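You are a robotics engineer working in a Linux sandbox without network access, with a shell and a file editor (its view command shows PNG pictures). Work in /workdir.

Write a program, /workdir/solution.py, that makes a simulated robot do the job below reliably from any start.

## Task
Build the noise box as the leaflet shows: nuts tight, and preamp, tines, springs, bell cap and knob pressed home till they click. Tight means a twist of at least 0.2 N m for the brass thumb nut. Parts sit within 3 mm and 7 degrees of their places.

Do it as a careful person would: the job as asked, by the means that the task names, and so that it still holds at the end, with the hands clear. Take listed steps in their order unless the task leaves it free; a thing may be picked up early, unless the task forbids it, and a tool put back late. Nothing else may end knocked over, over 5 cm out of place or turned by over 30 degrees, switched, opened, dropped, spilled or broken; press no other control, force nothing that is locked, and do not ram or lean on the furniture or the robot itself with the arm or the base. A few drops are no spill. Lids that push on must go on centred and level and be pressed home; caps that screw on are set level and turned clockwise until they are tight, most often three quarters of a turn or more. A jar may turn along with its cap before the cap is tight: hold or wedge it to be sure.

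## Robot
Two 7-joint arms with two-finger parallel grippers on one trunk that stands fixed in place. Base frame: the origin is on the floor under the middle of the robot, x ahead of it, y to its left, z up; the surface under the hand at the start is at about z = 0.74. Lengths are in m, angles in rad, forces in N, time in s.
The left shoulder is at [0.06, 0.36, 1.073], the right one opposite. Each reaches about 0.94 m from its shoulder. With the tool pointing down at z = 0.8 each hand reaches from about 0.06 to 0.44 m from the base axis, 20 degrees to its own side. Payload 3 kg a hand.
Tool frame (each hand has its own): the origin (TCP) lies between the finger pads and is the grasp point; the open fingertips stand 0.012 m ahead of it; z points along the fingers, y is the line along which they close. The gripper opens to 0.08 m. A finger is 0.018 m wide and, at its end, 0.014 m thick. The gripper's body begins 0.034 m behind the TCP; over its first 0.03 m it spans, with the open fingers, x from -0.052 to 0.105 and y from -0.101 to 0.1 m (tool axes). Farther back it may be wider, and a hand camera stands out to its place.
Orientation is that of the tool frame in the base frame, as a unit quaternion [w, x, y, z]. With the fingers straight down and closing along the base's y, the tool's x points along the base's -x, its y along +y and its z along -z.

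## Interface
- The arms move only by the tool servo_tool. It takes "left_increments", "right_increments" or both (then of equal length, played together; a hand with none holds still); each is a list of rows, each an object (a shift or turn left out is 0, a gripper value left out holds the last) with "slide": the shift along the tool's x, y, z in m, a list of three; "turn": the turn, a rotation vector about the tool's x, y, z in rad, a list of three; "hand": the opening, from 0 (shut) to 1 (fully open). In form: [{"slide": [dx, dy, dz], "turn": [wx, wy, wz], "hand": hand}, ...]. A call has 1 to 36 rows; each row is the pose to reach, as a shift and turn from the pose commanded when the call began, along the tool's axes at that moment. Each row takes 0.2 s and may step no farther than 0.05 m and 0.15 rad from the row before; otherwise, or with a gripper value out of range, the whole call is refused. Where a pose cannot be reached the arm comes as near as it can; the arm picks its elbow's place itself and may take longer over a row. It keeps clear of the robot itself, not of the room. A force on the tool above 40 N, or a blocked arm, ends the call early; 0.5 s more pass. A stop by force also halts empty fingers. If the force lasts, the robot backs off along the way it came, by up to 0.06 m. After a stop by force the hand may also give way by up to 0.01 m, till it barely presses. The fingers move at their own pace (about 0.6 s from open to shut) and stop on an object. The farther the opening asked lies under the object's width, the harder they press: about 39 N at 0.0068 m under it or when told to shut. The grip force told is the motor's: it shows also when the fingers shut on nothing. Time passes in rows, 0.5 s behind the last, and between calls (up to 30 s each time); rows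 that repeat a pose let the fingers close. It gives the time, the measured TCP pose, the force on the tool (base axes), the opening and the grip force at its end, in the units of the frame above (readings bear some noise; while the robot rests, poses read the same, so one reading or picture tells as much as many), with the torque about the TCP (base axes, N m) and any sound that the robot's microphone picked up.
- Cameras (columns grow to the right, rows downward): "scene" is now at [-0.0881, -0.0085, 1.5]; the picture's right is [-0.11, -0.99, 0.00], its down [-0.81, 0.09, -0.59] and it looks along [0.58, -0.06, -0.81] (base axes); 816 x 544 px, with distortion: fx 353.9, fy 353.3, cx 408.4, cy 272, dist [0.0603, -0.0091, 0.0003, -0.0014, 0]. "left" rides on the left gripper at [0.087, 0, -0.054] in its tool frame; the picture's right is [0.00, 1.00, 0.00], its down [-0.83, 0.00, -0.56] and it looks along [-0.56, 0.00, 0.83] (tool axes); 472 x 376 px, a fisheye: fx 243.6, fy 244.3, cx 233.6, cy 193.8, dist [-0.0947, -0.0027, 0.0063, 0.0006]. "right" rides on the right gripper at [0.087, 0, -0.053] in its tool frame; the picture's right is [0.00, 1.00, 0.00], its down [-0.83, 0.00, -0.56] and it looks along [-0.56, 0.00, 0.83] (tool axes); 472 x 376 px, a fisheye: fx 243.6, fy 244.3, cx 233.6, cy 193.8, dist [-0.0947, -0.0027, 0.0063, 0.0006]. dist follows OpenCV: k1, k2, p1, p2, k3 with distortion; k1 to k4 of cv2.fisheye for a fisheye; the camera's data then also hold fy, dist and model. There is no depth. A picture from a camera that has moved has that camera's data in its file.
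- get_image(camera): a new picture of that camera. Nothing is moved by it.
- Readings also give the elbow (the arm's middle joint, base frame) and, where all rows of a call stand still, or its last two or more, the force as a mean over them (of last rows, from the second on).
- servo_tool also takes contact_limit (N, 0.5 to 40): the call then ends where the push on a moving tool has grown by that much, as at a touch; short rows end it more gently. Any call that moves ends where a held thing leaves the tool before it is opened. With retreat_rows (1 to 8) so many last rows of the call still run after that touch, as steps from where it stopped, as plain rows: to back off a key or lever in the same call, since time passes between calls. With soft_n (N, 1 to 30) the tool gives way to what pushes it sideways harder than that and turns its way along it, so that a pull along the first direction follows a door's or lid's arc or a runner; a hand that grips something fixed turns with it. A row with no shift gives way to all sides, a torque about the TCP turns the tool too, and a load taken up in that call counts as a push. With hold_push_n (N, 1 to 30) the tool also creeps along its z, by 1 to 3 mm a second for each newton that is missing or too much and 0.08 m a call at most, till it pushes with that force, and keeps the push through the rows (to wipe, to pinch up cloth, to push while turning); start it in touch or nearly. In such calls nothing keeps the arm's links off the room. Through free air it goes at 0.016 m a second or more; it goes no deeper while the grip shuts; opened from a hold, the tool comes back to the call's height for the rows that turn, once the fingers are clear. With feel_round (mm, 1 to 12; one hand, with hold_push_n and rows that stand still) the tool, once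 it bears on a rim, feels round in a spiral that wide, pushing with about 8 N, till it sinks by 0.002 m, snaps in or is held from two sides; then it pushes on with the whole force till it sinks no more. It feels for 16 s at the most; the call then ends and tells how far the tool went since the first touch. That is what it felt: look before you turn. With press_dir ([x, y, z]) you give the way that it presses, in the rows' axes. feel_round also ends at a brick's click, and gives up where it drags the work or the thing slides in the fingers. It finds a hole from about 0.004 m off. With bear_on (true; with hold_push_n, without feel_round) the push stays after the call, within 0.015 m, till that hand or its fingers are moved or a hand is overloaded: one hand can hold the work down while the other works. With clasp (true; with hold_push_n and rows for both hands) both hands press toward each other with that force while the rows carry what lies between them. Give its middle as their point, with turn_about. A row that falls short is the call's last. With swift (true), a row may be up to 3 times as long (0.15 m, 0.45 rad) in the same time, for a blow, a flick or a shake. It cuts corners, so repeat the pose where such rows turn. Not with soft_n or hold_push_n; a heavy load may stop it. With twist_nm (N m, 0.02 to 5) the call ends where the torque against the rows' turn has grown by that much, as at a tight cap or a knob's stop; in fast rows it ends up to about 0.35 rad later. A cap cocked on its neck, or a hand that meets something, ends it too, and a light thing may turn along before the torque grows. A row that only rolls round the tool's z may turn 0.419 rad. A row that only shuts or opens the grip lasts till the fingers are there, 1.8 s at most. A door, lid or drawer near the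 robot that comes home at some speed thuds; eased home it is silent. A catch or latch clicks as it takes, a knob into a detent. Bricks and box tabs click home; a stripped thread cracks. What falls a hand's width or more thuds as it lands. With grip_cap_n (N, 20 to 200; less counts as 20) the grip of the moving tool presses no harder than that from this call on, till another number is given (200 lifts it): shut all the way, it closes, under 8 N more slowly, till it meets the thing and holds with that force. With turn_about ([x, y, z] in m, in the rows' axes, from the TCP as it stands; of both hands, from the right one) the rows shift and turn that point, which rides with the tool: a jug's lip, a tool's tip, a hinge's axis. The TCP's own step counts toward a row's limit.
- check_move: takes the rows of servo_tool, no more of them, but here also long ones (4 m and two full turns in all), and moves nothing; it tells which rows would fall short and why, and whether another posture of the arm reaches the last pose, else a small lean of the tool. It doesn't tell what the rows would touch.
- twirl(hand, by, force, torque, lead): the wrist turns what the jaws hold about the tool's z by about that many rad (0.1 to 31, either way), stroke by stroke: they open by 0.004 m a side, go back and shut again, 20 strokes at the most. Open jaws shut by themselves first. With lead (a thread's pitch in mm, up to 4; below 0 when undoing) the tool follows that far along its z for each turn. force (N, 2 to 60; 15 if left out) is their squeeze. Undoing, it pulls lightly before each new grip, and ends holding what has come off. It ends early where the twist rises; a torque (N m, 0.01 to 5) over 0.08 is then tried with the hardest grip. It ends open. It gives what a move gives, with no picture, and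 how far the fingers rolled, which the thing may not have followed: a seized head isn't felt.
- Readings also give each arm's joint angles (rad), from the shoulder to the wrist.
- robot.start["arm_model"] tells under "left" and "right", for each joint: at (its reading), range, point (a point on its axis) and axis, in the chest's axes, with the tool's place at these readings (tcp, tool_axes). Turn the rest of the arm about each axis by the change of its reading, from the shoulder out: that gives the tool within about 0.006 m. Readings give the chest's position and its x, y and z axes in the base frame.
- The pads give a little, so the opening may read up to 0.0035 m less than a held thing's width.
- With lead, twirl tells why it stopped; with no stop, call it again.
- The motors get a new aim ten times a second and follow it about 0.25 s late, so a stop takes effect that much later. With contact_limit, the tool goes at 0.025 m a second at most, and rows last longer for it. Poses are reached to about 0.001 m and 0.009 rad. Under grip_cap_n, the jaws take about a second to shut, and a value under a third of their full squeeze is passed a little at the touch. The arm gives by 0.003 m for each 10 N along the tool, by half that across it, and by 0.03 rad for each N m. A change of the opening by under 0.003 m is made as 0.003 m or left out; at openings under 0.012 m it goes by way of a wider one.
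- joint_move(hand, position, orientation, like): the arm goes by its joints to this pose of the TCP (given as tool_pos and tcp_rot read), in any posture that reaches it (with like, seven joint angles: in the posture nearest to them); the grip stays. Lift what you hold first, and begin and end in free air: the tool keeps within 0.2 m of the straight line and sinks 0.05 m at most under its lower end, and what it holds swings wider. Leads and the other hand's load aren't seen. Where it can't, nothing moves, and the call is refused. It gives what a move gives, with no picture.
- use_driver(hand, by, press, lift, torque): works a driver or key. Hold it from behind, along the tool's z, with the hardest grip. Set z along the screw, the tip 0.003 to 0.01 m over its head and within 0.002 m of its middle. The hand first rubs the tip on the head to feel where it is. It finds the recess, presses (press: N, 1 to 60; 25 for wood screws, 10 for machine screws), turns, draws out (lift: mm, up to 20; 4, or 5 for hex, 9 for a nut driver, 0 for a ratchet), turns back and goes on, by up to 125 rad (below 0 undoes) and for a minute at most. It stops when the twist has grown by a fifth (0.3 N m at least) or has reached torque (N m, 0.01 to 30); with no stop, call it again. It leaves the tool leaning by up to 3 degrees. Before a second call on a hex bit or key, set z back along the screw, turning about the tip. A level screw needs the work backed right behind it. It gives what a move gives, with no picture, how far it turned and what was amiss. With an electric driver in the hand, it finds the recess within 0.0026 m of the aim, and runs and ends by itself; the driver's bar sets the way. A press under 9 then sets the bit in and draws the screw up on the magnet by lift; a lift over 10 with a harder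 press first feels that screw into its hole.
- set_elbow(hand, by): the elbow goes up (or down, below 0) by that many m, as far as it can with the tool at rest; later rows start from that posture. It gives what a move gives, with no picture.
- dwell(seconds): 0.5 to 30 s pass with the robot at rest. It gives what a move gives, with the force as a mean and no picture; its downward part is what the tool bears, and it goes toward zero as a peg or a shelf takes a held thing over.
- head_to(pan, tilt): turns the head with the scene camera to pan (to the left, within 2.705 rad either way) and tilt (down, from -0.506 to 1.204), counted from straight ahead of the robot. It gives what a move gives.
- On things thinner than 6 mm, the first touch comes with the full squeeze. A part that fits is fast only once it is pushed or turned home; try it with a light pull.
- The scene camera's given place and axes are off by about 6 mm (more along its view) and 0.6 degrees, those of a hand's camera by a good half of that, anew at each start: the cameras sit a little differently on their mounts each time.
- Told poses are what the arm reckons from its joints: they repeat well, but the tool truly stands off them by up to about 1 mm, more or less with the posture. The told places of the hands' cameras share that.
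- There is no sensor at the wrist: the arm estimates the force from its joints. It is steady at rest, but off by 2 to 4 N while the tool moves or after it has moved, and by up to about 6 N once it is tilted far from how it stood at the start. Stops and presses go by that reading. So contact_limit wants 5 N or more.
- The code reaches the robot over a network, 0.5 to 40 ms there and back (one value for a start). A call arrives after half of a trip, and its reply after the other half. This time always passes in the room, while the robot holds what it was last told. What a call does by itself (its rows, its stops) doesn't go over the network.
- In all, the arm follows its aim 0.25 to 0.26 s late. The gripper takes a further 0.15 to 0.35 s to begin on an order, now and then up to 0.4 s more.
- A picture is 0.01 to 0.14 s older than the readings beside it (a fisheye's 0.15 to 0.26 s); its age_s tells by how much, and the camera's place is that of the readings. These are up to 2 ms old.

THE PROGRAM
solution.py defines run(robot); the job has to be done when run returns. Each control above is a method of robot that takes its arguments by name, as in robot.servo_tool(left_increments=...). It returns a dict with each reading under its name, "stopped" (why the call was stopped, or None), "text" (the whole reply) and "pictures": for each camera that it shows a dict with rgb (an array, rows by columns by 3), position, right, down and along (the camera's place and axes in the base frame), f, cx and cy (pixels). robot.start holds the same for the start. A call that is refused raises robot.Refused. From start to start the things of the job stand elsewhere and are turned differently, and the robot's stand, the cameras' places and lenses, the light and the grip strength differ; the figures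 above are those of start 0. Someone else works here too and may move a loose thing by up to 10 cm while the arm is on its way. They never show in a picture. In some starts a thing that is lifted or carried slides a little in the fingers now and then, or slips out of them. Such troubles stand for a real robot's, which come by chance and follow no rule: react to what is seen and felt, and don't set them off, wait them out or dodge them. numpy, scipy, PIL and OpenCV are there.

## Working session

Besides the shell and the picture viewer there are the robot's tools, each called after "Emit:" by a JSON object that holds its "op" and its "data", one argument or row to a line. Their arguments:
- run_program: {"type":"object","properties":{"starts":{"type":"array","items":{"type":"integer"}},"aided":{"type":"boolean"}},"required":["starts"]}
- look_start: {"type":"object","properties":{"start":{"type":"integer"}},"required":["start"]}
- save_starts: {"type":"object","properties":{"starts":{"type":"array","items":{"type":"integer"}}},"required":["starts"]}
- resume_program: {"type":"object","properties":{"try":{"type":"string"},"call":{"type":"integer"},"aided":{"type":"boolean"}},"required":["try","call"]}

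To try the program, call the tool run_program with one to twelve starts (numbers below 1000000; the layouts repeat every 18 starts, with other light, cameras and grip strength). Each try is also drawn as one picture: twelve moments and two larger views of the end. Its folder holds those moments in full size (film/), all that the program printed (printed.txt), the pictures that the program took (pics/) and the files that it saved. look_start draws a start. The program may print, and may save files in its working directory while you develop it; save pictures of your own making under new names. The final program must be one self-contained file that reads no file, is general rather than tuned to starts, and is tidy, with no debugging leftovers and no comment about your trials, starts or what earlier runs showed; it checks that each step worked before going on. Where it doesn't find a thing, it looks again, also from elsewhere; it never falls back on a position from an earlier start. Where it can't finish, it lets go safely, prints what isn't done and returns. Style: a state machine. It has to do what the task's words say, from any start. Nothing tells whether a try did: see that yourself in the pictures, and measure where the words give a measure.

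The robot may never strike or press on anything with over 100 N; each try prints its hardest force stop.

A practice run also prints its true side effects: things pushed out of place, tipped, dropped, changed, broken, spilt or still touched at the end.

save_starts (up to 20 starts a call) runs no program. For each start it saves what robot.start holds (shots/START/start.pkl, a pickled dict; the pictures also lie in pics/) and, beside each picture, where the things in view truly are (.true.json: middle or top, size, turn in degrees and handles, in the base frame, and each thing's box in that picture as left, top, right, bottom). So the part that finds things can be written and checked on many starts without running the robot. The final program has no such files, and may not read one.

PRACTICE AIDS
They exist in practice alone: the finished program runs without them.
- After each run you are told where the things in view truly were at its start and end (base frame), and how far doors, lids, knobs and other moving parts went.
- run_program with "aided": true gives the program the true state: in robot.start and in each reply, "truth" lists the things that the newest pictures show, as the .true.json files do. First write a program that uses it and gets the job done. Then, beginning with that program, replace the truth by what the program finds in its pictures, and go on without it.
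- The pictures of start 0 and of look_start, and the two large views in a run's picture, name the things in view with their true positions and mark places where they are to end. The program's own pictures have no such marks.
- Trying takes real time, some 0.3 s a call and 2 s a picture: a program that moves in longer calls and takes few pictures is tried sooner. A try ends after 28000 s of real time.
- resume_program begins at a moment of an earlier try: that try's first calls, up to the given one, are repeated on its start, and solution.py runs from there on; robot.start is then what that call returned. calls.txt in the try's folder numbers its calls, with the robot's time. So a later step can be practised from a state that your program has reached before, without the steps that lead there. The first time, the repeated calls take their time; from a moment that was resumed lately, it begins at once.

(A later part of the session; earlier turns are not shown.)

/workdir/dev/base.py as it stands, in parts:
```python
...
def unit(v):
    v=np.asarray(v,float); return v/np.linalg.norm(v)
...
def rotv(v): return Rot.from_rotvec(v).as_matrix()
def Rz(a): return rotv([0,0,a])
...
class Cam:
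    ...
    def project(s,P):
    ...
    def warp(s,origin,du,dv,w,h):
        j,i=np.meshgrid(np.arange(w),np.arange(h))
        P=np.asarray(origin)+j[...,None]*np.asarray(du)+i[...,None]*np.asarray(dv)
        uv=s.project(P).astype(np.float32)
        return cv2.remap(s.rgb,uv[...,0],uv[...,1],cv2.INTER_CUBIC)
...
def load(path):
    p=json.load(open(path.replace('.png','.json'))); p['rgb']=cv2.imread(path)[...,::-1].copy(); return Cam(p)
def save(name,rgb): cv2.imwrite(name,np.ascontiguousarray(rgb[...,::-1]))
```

View /workdir/tmp/a.png

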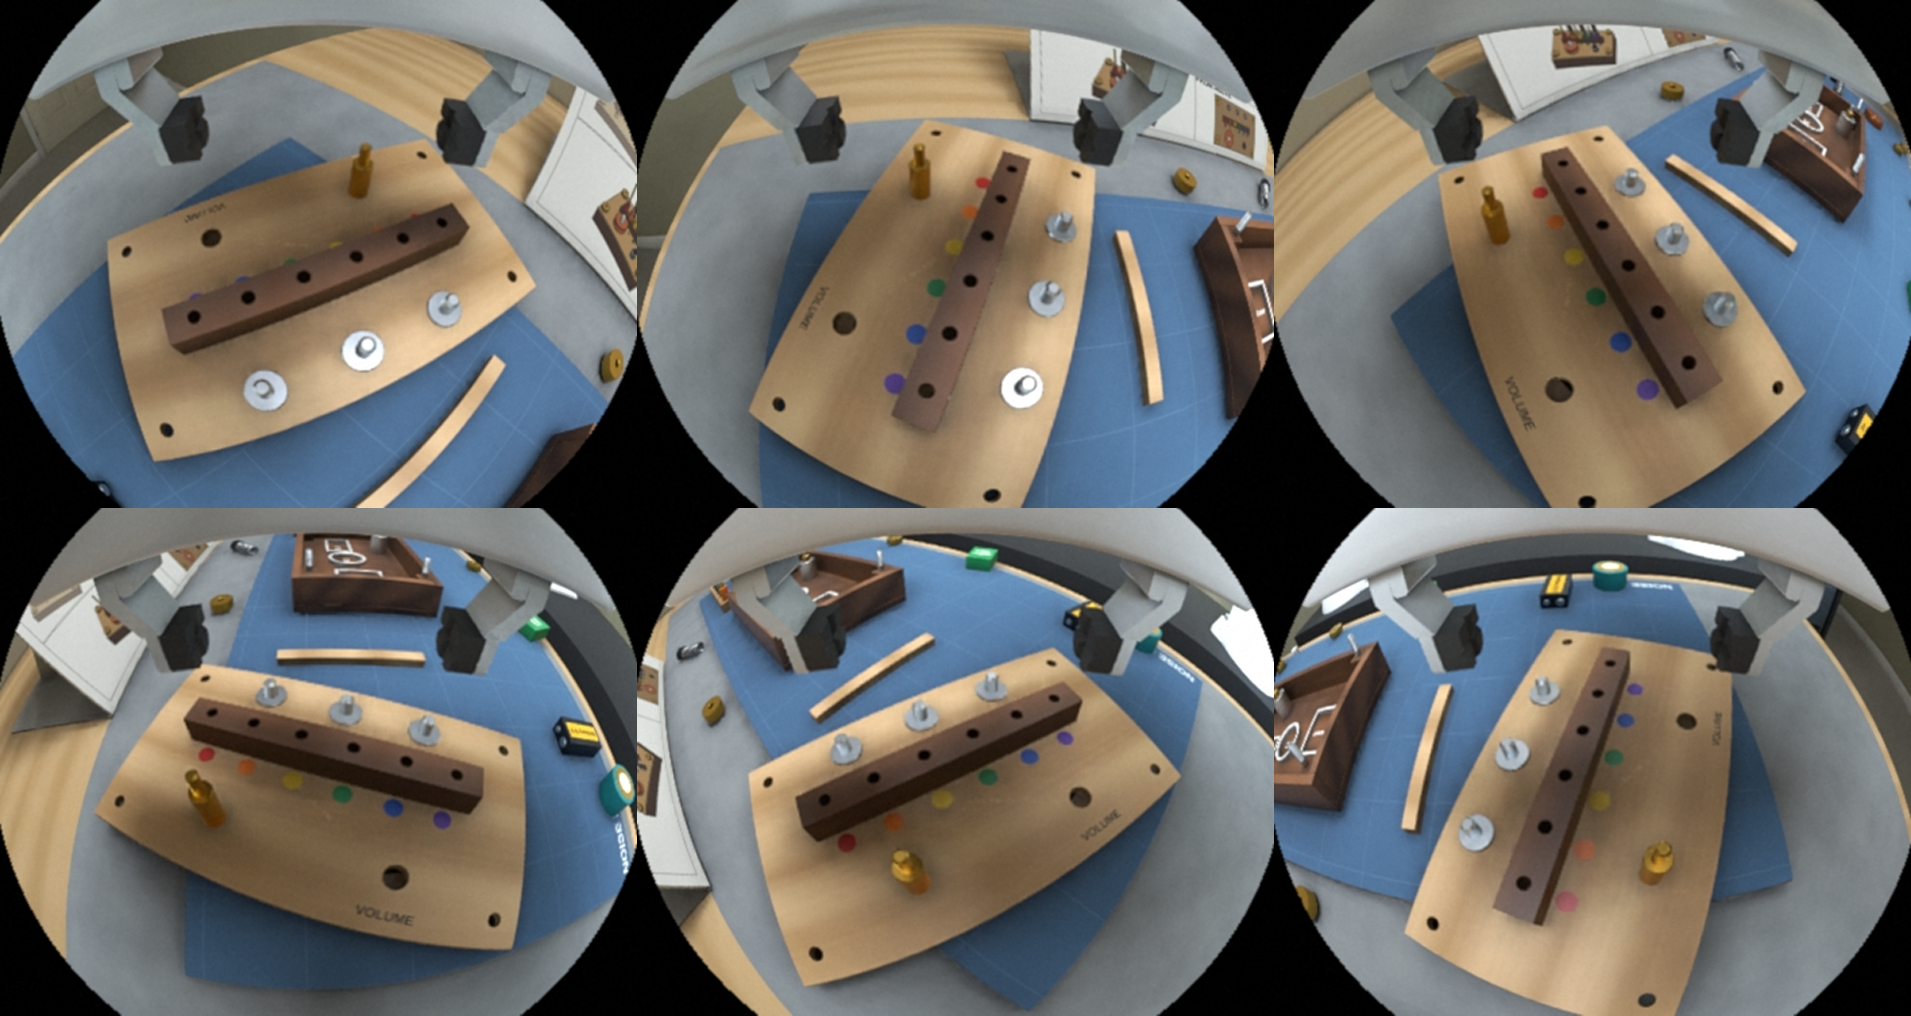

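View /workdir/tmp/b.png

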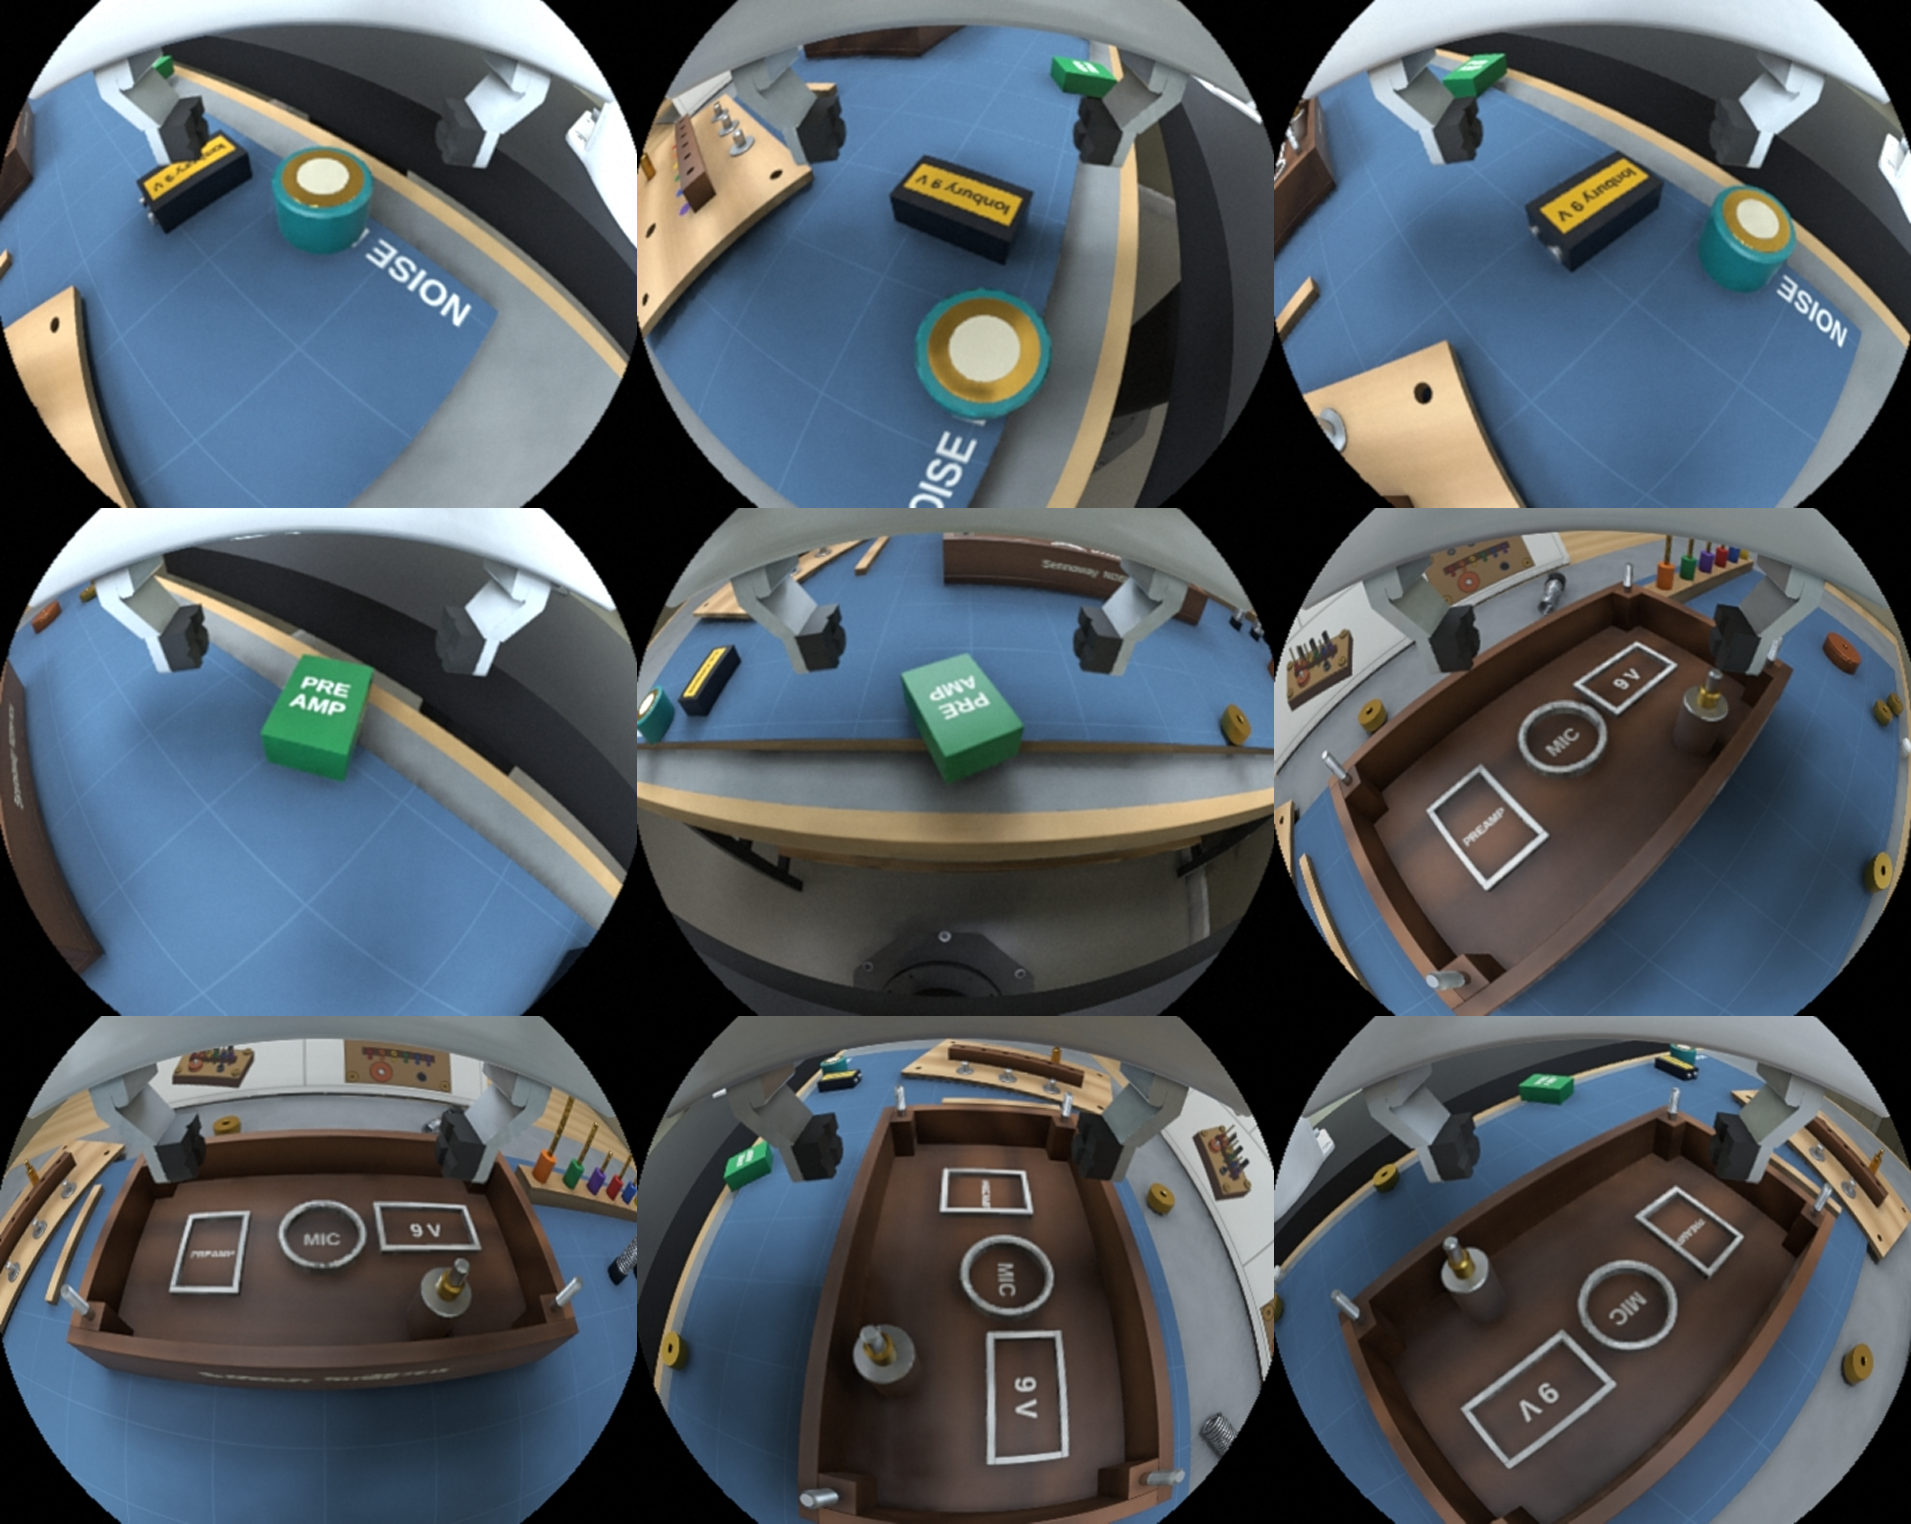

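```bash
cd /workdir; cat > dev/tools.py <<'E'
import sys,pickle; sys.path.insert(0,'/workdir/dev')
from base import *
def logs(run): return pickle.load(open(f'/workdir/runs/{run}/log.pkl','rb'))
def cam(l): return Cam(l[2]['pictures'][l[1]])
def grid(ims,c,name):
    ims=list(ims); h=max(i.shape[0] for i in ims); w=max(i.shape[1] for i in ims)
    ims=[np.pad(i,((0,h-i.shape[0]),(0,w-i.shape[1]),(0,0))) for i in ims]
    while len(ims)%c: ims.append(ims[0]*0)
    save(name,np.vstack([np.hstack(ims[k:k+c]) for k in range(0,len(ims),c)]))
def big(im,f): return cv2.resize(np.ascontiguousarray(im),None,fx=f,fy=f,interpolation=cv2.INTER_CUBIC)
E
python3 - <<'E'
import sys; sys.path.insert(0,'/workdir/dev')
from tools import *
L=logs('005_start0')
grid([big(cam(L[i]).rgb[::-1,::-1],1.35) for i in [26,27,28,29,30,32,31,34,35]],3,'tmp/a.png')
E
```

```text
(no output)
```

View /workdir/tmp/a.png

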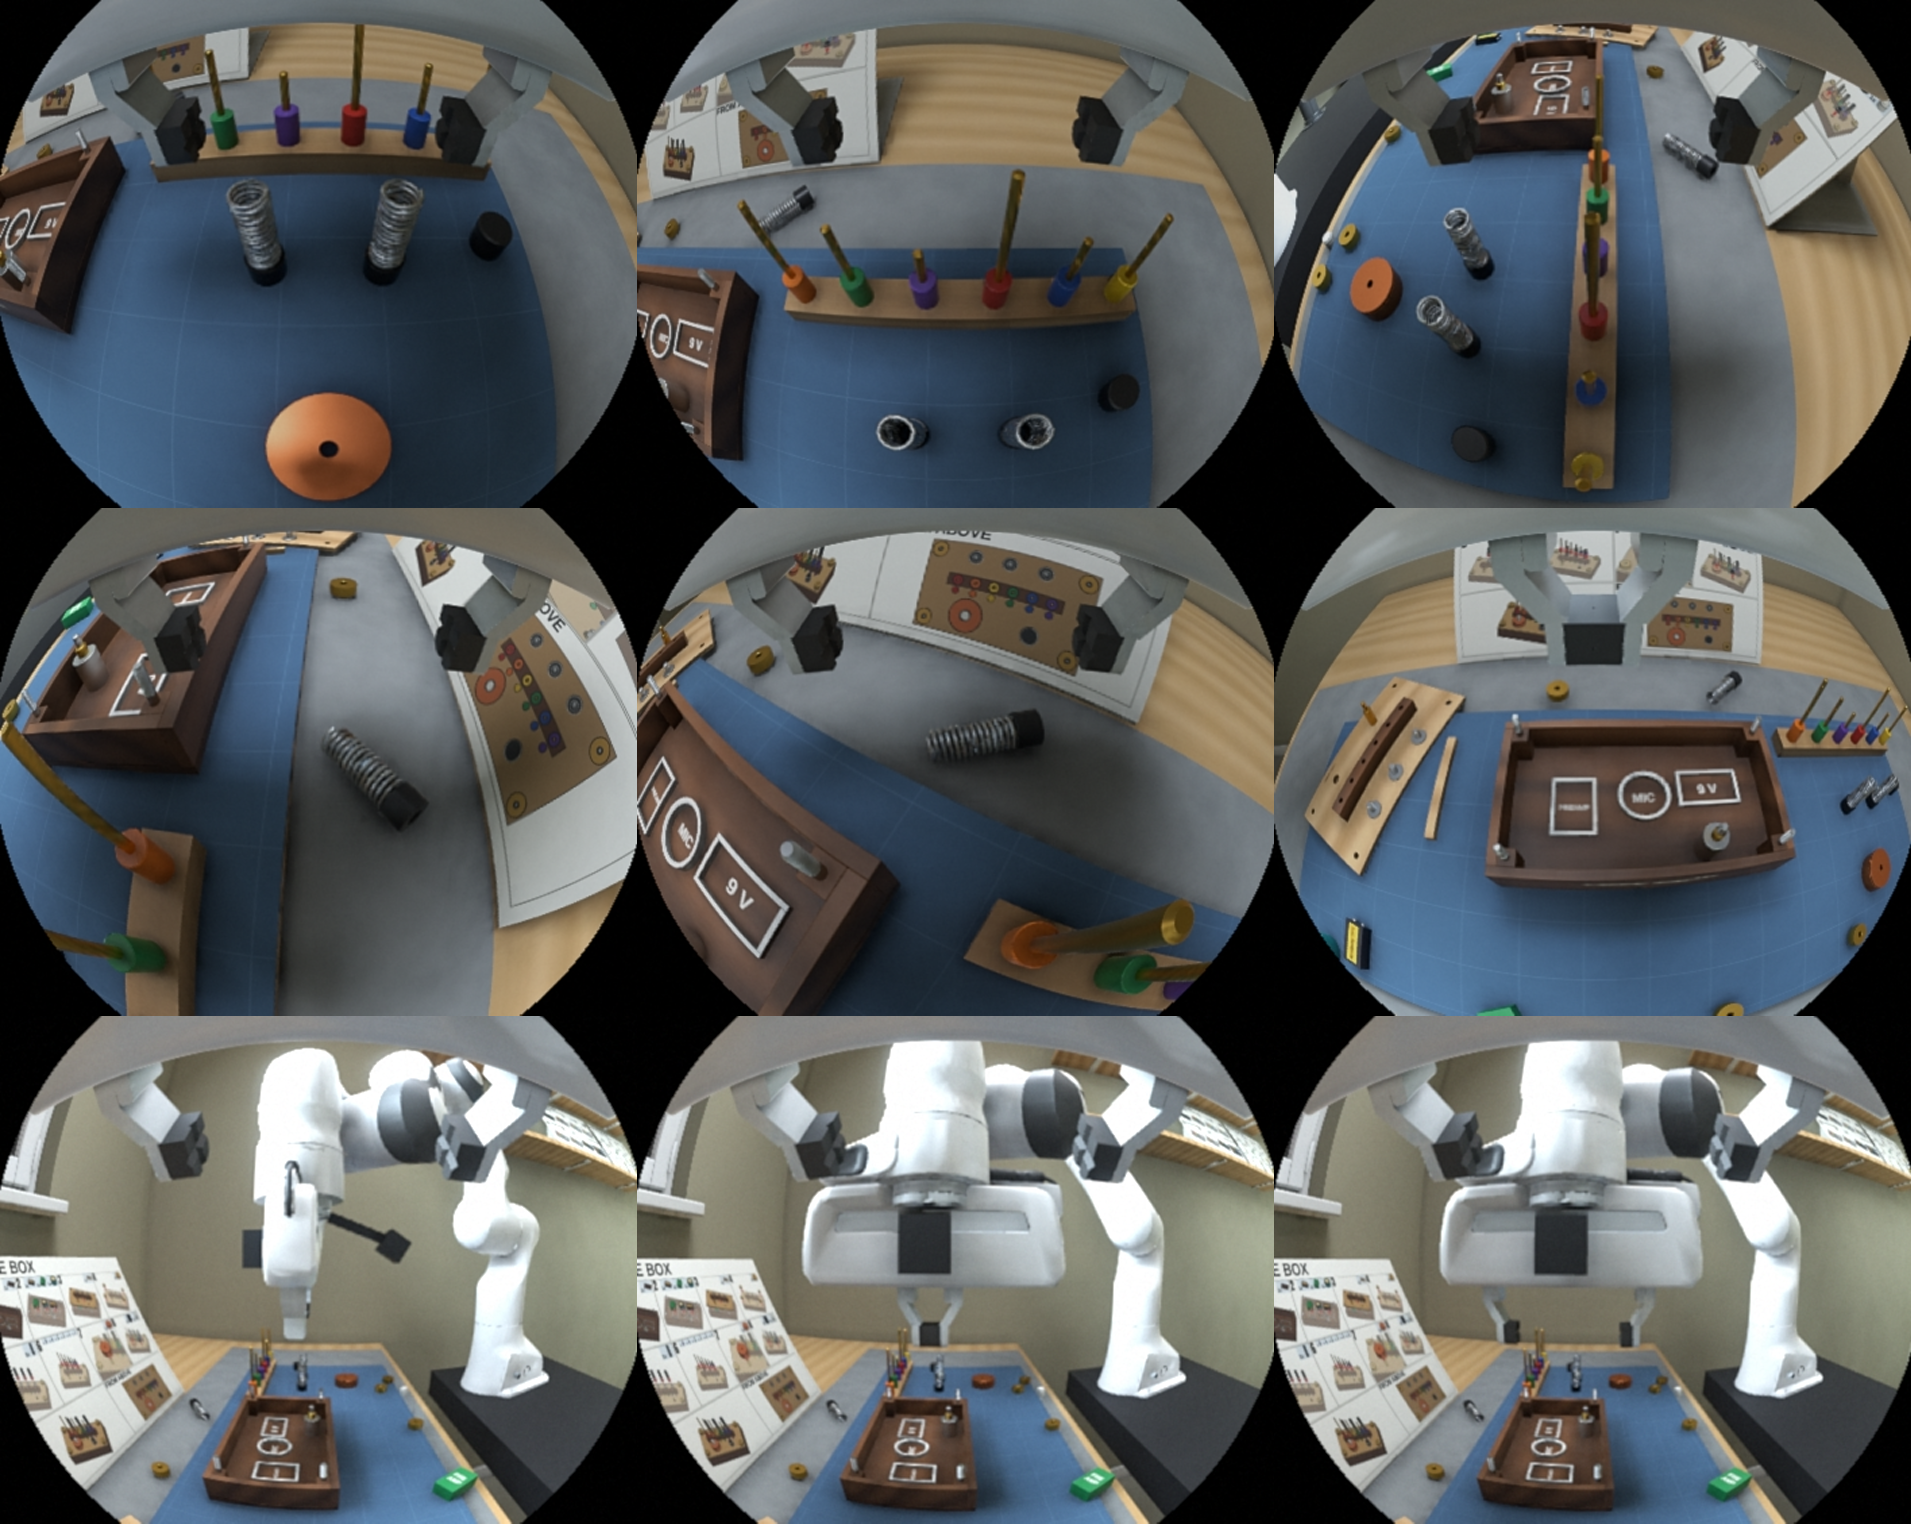

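```bash
cd /workdir; cat >> dev/tools.py <<'E'
def ortho(c,R,p,z,hx,hy,res,gridmm=10):
    # object x to the right, y up
    im=c.warp(p+R@np.array([-hx,hy,z]),R[:,0]*res,-R[:,1]*res,int(2*hx/res),int(2*hy/res)).copy()
    if gridmm:
        for x in range(-int(hx*1000//gridmm)*gridmm,int(hx*1000),gridmm):
            for y in range(-int(hy*1000//gridmm)*gridmm,int(hy*1000),gridmm):
                u=int(round((x/1000+hx)/res)); v=int(round((hy-y/1000)/res))
                cv2.circle(im,(u,v),2 if (x%50==0 and y%50==0) else 1,(255,0,0) if (x==0 or y==0) else (0,255,255),-1)
    return im
E
python3 - <<'E'
import sys; sys.path.insert(0,'/workdir/dev')
from tools import *
L=logs('005_start0')
R=Rz(-np.pi/2); p=np.array([0.465,-0.14,0.749])
ims=[ortho(cam(L[i]),R,p,z,0.135,0.085,0.0003) for i,z in ((14,0.010),(18,0.010),(14,0.036),(18,0.036))]
grid(ims,2,'tmp/a.png')
c=cam(L[27]); grid([big(c.rgb[::-1,::-1][30:135,60:175],6),big(cam(L[34]).rgb[::-1,::-1][160:265,160:275],6),big(cam(L[31]).rgb[::-1,::-1][140:245,170:310],6)],3,'tmp/b.png')
E
```

```text
(no output)
```

View /workdir/tmp/a.png

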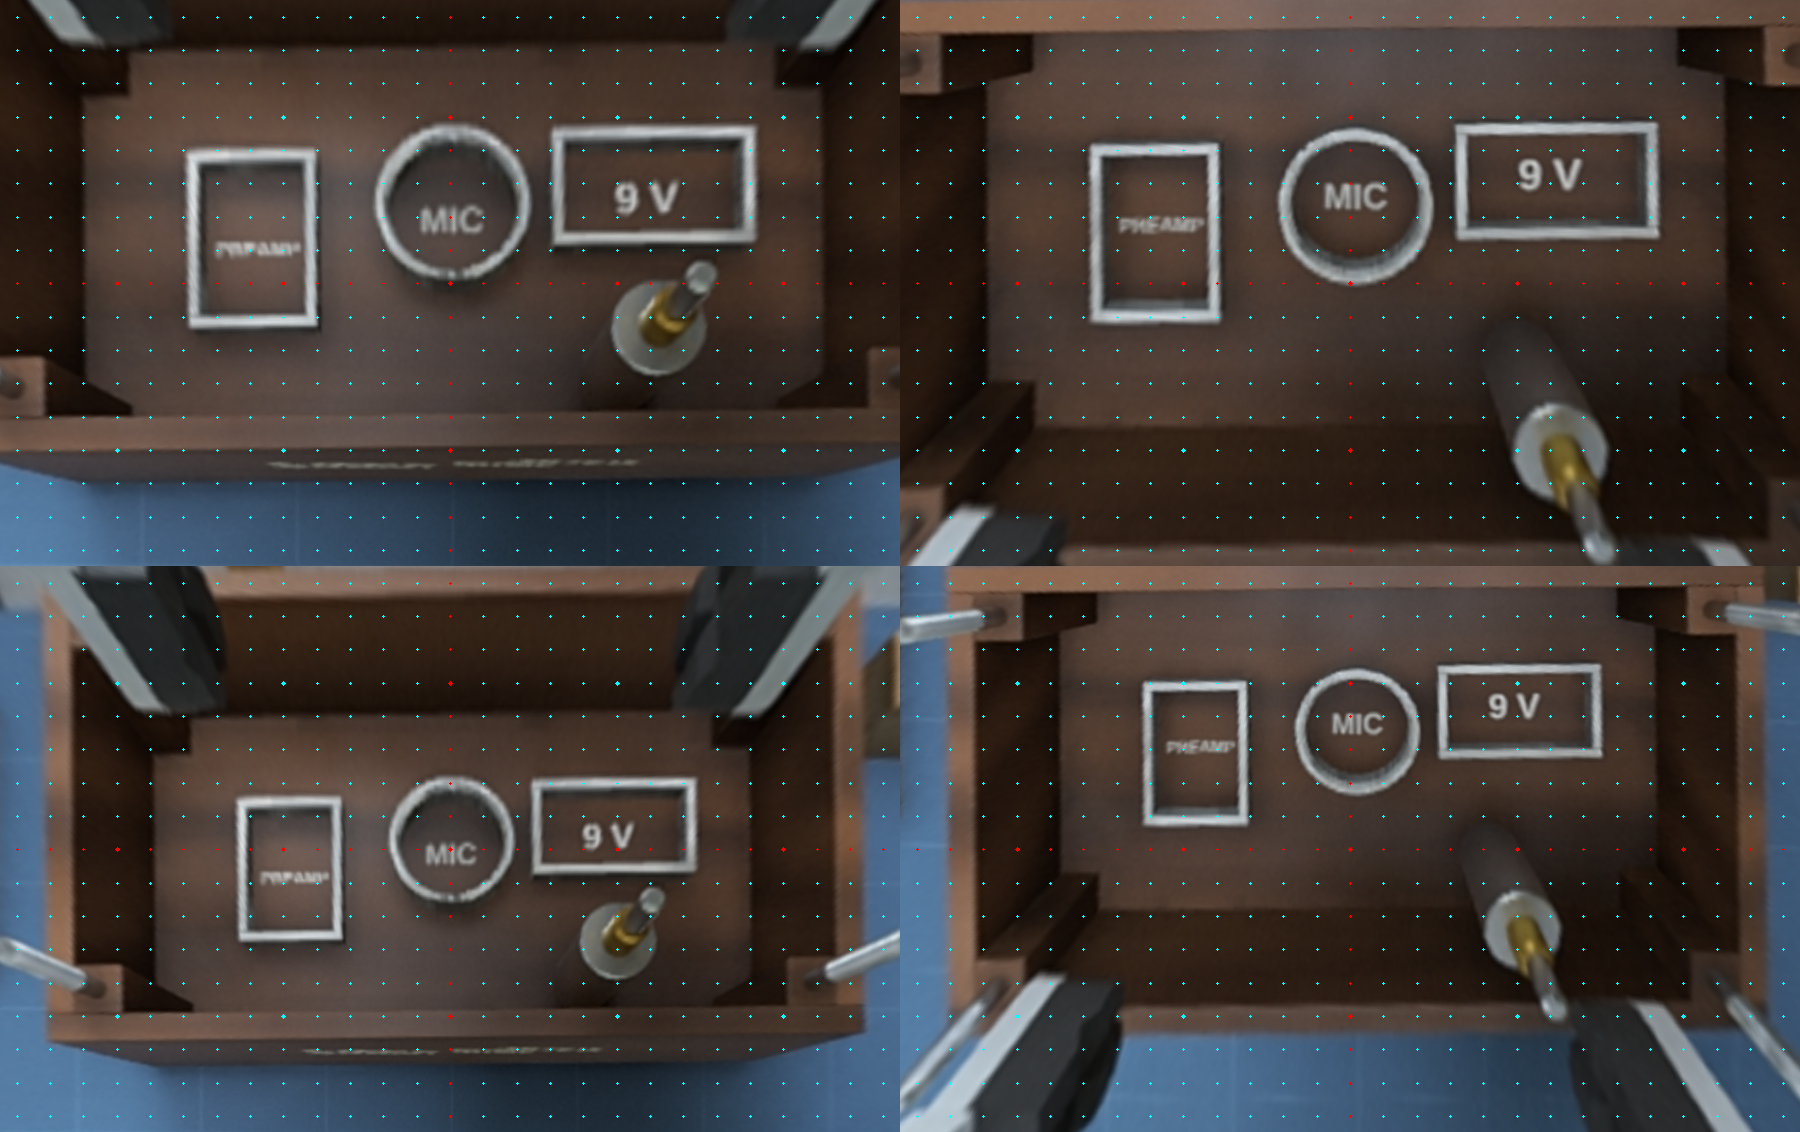

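View /workdir/tmp/b.png

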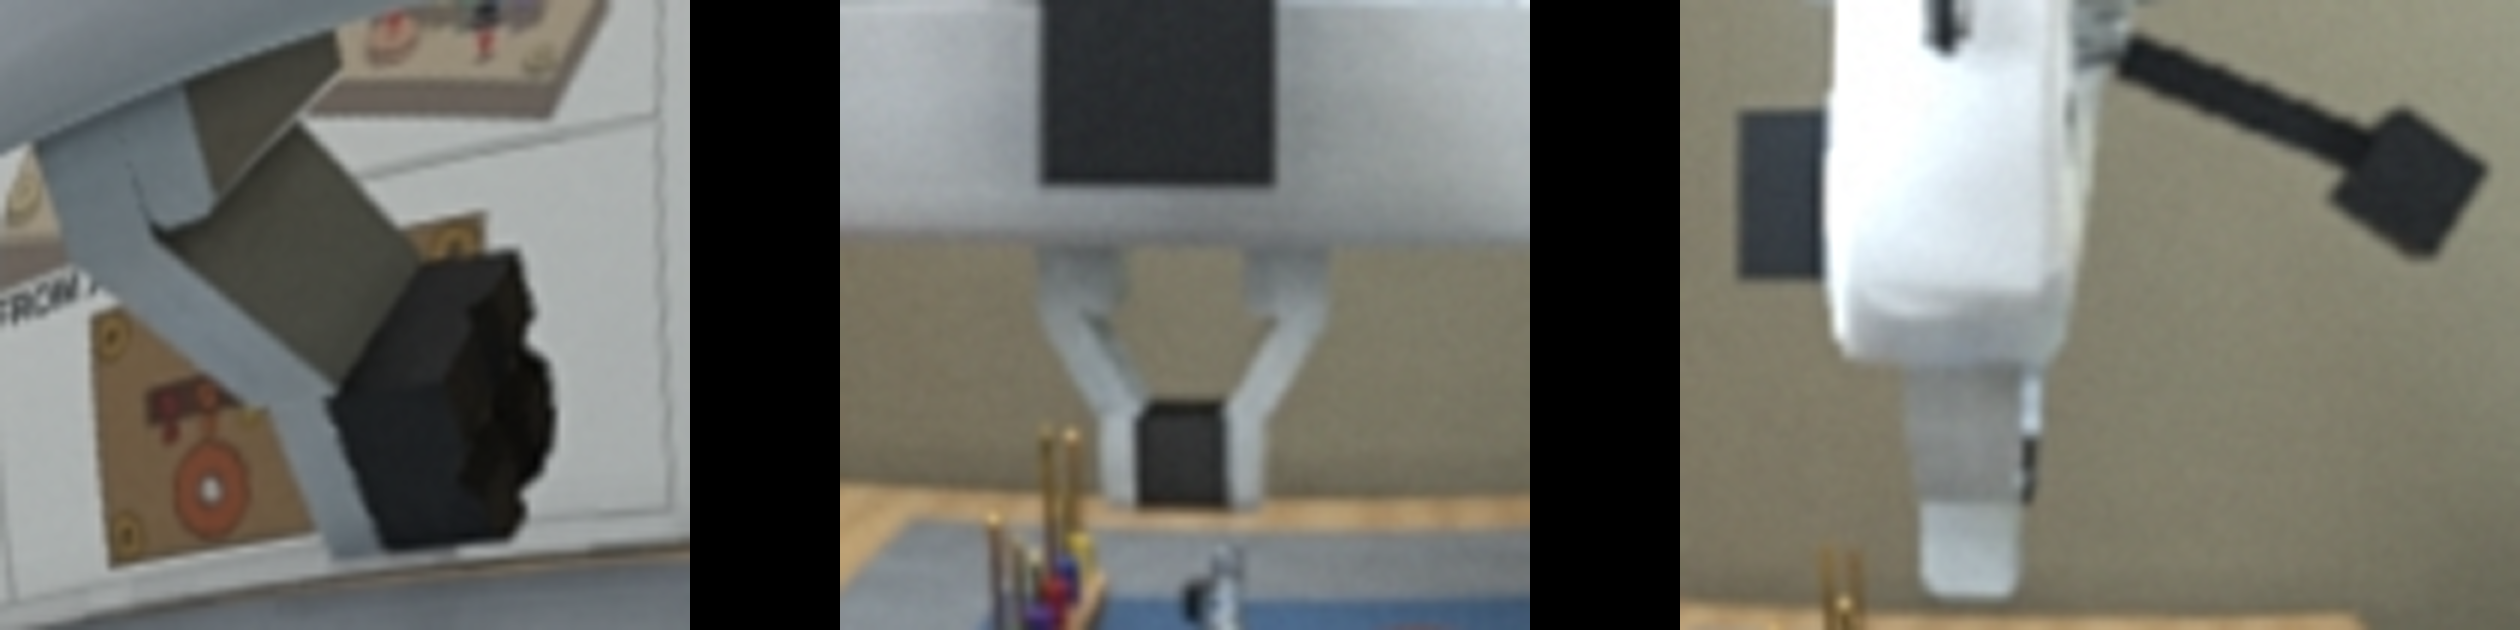

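```bash
cd /workdir; cat > dev/meas.py <<'E'
# development tool: fits dimensions, pose and hand-eye offset of a parametric edge model
import sys; sys.path.insert(0,'/workdir/dev')
from tools import *
from scipy.optimize import least_squares
Z=np.array([0,0,1.])
def ring(x,y,r,z,pol=0,n=24,side=None):
    return ('ring',x,y,r,z,pol,n,side)
def seg(a,b,out,pol=0,n=8,faces=None): return ('seg',np.array(a,float),np.array(b,float),np.array(out,float),pol,n,faces)
def rect(x,y,hx,hy,z,pol=0,n=8,side=None):
    o=[]
    for a,b,out in (((-1,-1),(1,-1),(0,-1)),((1,-1),(1,1),(1,0)),((1,1),(-1,1),(0,1)),((-1,1),(-1,-1),(-1,0))):
        f=None if side is None else [np.array([out[0],out[1],0.])*side]
        o.append(seg((x+a[0]*hx,y+a[1]*hy,z),(x+b[0]*hx,y+b[1]*hy,z),(*out,0),pol,n,f))
    return o
def limb(x,y,r,z0,z1,pol=0,n=5): return ('limb',x,y,r,z0,z1,pol,n)
def edges(m,eye):
    P,T,O,V,S,G=[],[],[],[],[],[]
    for g,e in enumerate(m):
        if e[0]=='ring':
            _,x,y,r,z,pol,n,side=e; a=np.arange(n)*2*np.pi/n
            o=np.stack([np.cos(a),np.sin(a),0*a],1); p=o*r+[x,y,z]; t=np.cross(Z,o)
            d=eye-p; d/=np.linalg.norm(d,axis=1)[:,None]
            v=np.ones(n,bool) if side is None else side*(d*o).sum(1)>0.05
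        elif e[0]=='seg':
            _,a,b,out,pol,n,f=e; p=a+(b-a)*((np.arange(n)+1)/(n+1))[:,None]; t=np.tile(unit(b-a),(n,1)); o=np.tile(out,(n,1))
            d=eye-p; d/=np.linalg.norm(d,axis=1)[:,None]
            v=np.ones(n,bool) if f is None else np.all([d@k>0.05 for k in f],0)
        else:
            _,x,y,r,z0,z1,pol,n=e; d=eye[:2]-[x,y]; D=np.linalg.norm(d); b=np.arctan2(d[1],d[0]); h=np.arccos(min(1,abs(r)/D))
            a=np.repeat([b-h,b+h],n); o=np.stack([np.cos(a),np.sin(a),0*a],1); p=o*r+[x,y,0]; p[:,2]=np.tile(z0+(z1-z0)*(np.arange(n)+1)/(n+1),2)
            t=np.tile(Z,(2*n,1)); v=np.full(2*n,D>25)
        P.append(p);T.append(t);O.append(o);V.append(v);S.append(np.full(len(p),pol));G.append(np.full(len(p),g))
    return [np.concatenate(k) for k in (P,T,O,V,S,G)]
def hidden(P,eye,solids):
    d=eye-P; d/=np.linalg.norm(d,axis=1)[:,None]
    Q=P[:,None]+d[:,None]*np.arange(2,130,1.0)[None,:,None]; h=np.zeros(len(P),bool)
    for s in solids:
        if len(s)==5: x,y,r,z0,z1=s; i=np.hypot(Q[...,0]-x,Q[...,1]-y)<r-.3
        else: x,y,hx,hy,z0,z1=s; i=(abs(Q[...,0]-x)<hx-.3)&(abs(Q[...,1]-y)<hy-.3)
        h|=(i&(Q[...,2]>z0)&(Q[...,2]<z1-.3)).any(1)
    return h
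def usable(uv):
    u,v=uv.T
    return (np.hypot(u-234,v-192)<225)&(v>4)&(v<345)&~((v>248)&(abs(u-234)>78))
def fixed(c,x):
    import copy; d=copy.copy(c); d.pos=c.pos+c.R@x[:3]*1e-3; d.R=c.R@rotv(x[3:]*1e-2); return d
def search(c,uv,n,pol,L):
    img=cv2.GaussianBlur(c.rgb.astype(np.float32),(0,0),0.5)
    s=np.arange(-L-1.5,L+1.6,0.5); t=np.stack([-n[:,1],n[:,0]],1); I=0
    for k in (-1,0,1):
        q=(uv[:,None]+k*t[:,None]+n[:,None]*s[None,:,None]).astype(np.float32)
        I=I+cv2.remap(img,q[...,0],q[...,1],cv2.INTER_CUBIC)/3
    g=I[:,:-2]-I[:,2:]; s=s[1:-1]
    g=np.where(pol[:,None]!=0,np.maximum(0,g.sum(2)*pol[:,None]/1.73),np.linalg.norm(g,axis=2))
    pk=(g[:,1:-1]>=g[:,:-2])&(g[:,1:-1]>g[:,2:])
    i=np.argmax(g[:,1:-1]*pk*np.exp(-0.5*(s[1:-1]/(0.6*L))**2),1)+1; r=np.arange(len(i))
    a,b,cc=g[r,i-1],g[r,i],g[r,i+1]
    return s[i]+0.25*(a-cc)/np.minimum(a-2*b+cc,-1e-6)*pk[r,i-1],b*pk[r,i-1]
def measure(cams,model,dims,R,p,he=np.zeros(6),fit_he=True,free=(1,1,1,1,1,1),Ls=(8,6,4,3,2,2),name='tmp/a.png',show=None,zoom=2.0,crop=None,cols=2):
    keys=list(dims); x=np.concatenate([np.zeros(6),he,[dims[k] for k in keys]]); x0=x.copy()
    sig=np.concatenate([np.where(free,20,1e-3),[4,4,4,.7,.7,.7] if fit_he else [1e-3]*6,np.full(len(keys),5.)])
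    def state(x): return R@rotv(x[3:6]*1e-2),p+R@x[:3]*1e-3,model(type('D',(),dict(zip(keys,x[12:]))))
    for L in Ls:
        Rk,pk,(m,sol)=state(x); obs=[]; ims=[]
        for c0 in cams:
            c=fixed(c0,x[6:12]); eye=(c.pos-pk)@Rk*1e3; P,T,O,V,S,G=edges(m,eye)
            f=lambda P:c.project(P@Rk.T*1e-3+pk)
            uv=f(P); t=f(P+T*.1)-uv; t/=np.linalg.norm(t,axis=1)[:,None]; n=np.stack([t[:,1],-t[:,0]],1); n*=np.sign(((f(P+O*.1)-uv)*n).sum(1))[:,None]
            V=V&usable(uv)&~hidden(P,eye,sol); s,g=search(c,uv,n,S,L); ok=V&(g>4)
            obs.append((c0,ok,n[ok],(uv+n*s[:,None])[ok],np.minimum(1,g[ok]/20)))
            im=big(c.rgb,zoom)
            for q,k,ss in zip(uv[V],ok[V],s[V]): cv2.circle(im,tuple((((q+.5)*zoom-.5)*16).astype(int)),16,(0,255,0) if k and abs(ss)<.7 else (255,0,0),-1,cv2.LINE_AA,4)
            if crop:
                u,v=(np.median(uv[V],0)*zoom).astype(int); k=int(crop*zoom); im=im[max(0,v-k):v+k,max(0,u-k):u+k]
            ims.append(im[::-1,::-1])
        def res(x):
            Rk,pk,(m,_)=state(x); o=[]
            for c0,ok,n,q,w in obs:
                c=fixed(c0,x[6:12]); P=edges(m,(c.pos-pk)@Rk*1e3)[0][ok]
                o.append(w*((c.project(P@Rk.T*1e-3+pk)-q)*n).sum(1))
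            return np.concatenate(o+[(x-x0)/sig*.3])
        r=least_squares(res,x,loss='soft_l1',f_scale=max(.25,L/8),max_nfev=6,x_scale=np.minimum(sig,1)); x=r.x
    print('n',len(r.fun),'med',np.median(abs(r.fun)).round(3),'he',x[6:12].round(2)); Rk,pk,_=state(x)
    print('pos',pk.round(4),'rot',np.degrees(Rot.from_matrix(Rk).as_euler('ZYX')).round(2)); print({k:round(float(v),1) for k,v in zip(keys,x[12:])})
    grid([ims[i] for i in (show or range(len(ims)))],cols,name); return x[6:12],Rk,pk,dict(zip(keys,x[12:]))
E
cat > tmp/m1.py <<'E'
import sys; sys.path.insert(0,'/workdir/dev')
from meas import *
L=logs('005_start0'); cams=[cam(L[i]) for i in range(13,19)]+[cam(L[32])]
R=Rz(-np.pi/2); p=np.array([0.465,-0.1415,0.749])
def m0(d):
    return rect(d.px,d.py,d.phx,d.phy,d.fz,1,side=-1)+rect(d.bx,d.by,d.bhx,d.bhy,d.fz,1,side=-1)+[ring(d.mx,d.my,d.mr,d.fz,1,side=-1)]+\
      rect(d.px,d.py,d.phx,d.phy,d.fz,1,side=1)+rect(d.bx,d.by,d.bhx,d.bhy,d.fz,1,side=1),[(0,-64,118,4,0,38),(0,64,118,4,0,38),(50,-35,11,0,36),(50,-35,4,0,58)]
dims=dict(px=-60,py=14,phx=19.6,phy=26.7,fz=10,bx=60,by=30,bhx=30.5,bhy=17.5,mx=0,my=24,mr=23.2)
he,R,p,dims=measure(cams,m0,dims,R,p,free=(0,0,0,1,1,1),Ls=(8,5,3,2))
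def m1(d):
    m,s=m0(d)
    m+=rect(0,0,d.hx,d.hy,d.h,0,n=14,side=-1)+rect(0,0,d.ix,d.iy,d.h,-1,n=10)
    m+=rect(d.px,d.py,d.pix,d.piy,d.fz,-1,side=1)+rect(d.bx,d.by,d.bix,d.biy,d.fz,-1,side=1)+[ring(d.mx,d.my,d.mi,d.fz,-1,side=1)]
    m+=[ring(d.ox,d.oy,d.orr,d.oz,1),limb(d.ox,d.oy,d.br,d.oz+1,d.oz+8,0),limb(d.ox,d.oy,d.sr,d.oz+10,d.oh,0),ring(d.ox,d.oy,d.sr,d.oh,0,n=12,side=-1)]
    for a in (-1,1):
        for b in (-1,1): m+=[limb(a*d.sx,b*d.sy,d.tr,d.h+4,d.th,1),ring(a*d.sx,b*d.sy,d.tr,d.th,1,n=12,side=-1)]
    return m,s
dims.update(hx=118,hy=68,h=38,ix=110,iy=60,pix=16.3,piy=23.4,bix=27,biy=14,mi=19.7,ox=50,oy=-35,orr=11,oz=36,br=4,sr=3,oh=58,sx=104,sy=54,tr=3,th=58)
he,R,p,dims=measure(cams,m1,dims,R,p,he,free=(1,1,0,1,1,1),show=[0,1,3,5],Ls=(7,6,5,4,3,2,2))
E
time python3 tmp/m1.py
```

```text
n 550 med 0.216 he [ -1.7   15.7  -14.02   0.56   1.09  -1.28]
pos [ 0.465  -0.1415  0.749 ] rot [-88.58  -0.18   0.18]
{'px': -58.1, 'py': 14.5, 'phx': 18.5, 'phy': 25.4, 'fz': 35.6, 'bx': 57.1, 'by': 28.6, 'bhx': 28.9, 'bhy': 16.5, 'mx': -0.4, 'my': 22.8, 'mr': 22.8}
n 1347 med 0.302 he [ -1.49  16.77 -14.18   0.61   0.89  -0.85]
pos [ 0.467 -0.141  0.749] rot [-8.888e+01 -3.000e-01 -8.000e-02]
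{'px': -57.2, 'py': 12.2, 'phx': 18.4, 'phy': 25.2, 'fz': 37.6, 'bx': 57.1, 'by': 26.1, 'bhx': 28.6, 'bhy': 16.4, 'mx': -0.0, 'my': 20.3, 'mr': 22.6, 'hx': 116.7, 'hy': 62.7, 'h': 46.1, 'ix': 116.7, 'iy': 54.0, 'pix': 15.3, 'piy': 22.2, 'bix': 25.2, 'biy': 13.5, 'mi': 18.0, 'ox': 48.9, 'oy': -37.8, 'orr': 10.0, 'oz': 46.7, 'br': 8.0, 'sr': -0.2, 'oh': 61.1, 'sx': 110.5, 'sy': 57.3, 'tr': 1.0, 'th': 66.0}
real	0m39.247s
user	0m43.052s
sys	0m0.372s
```

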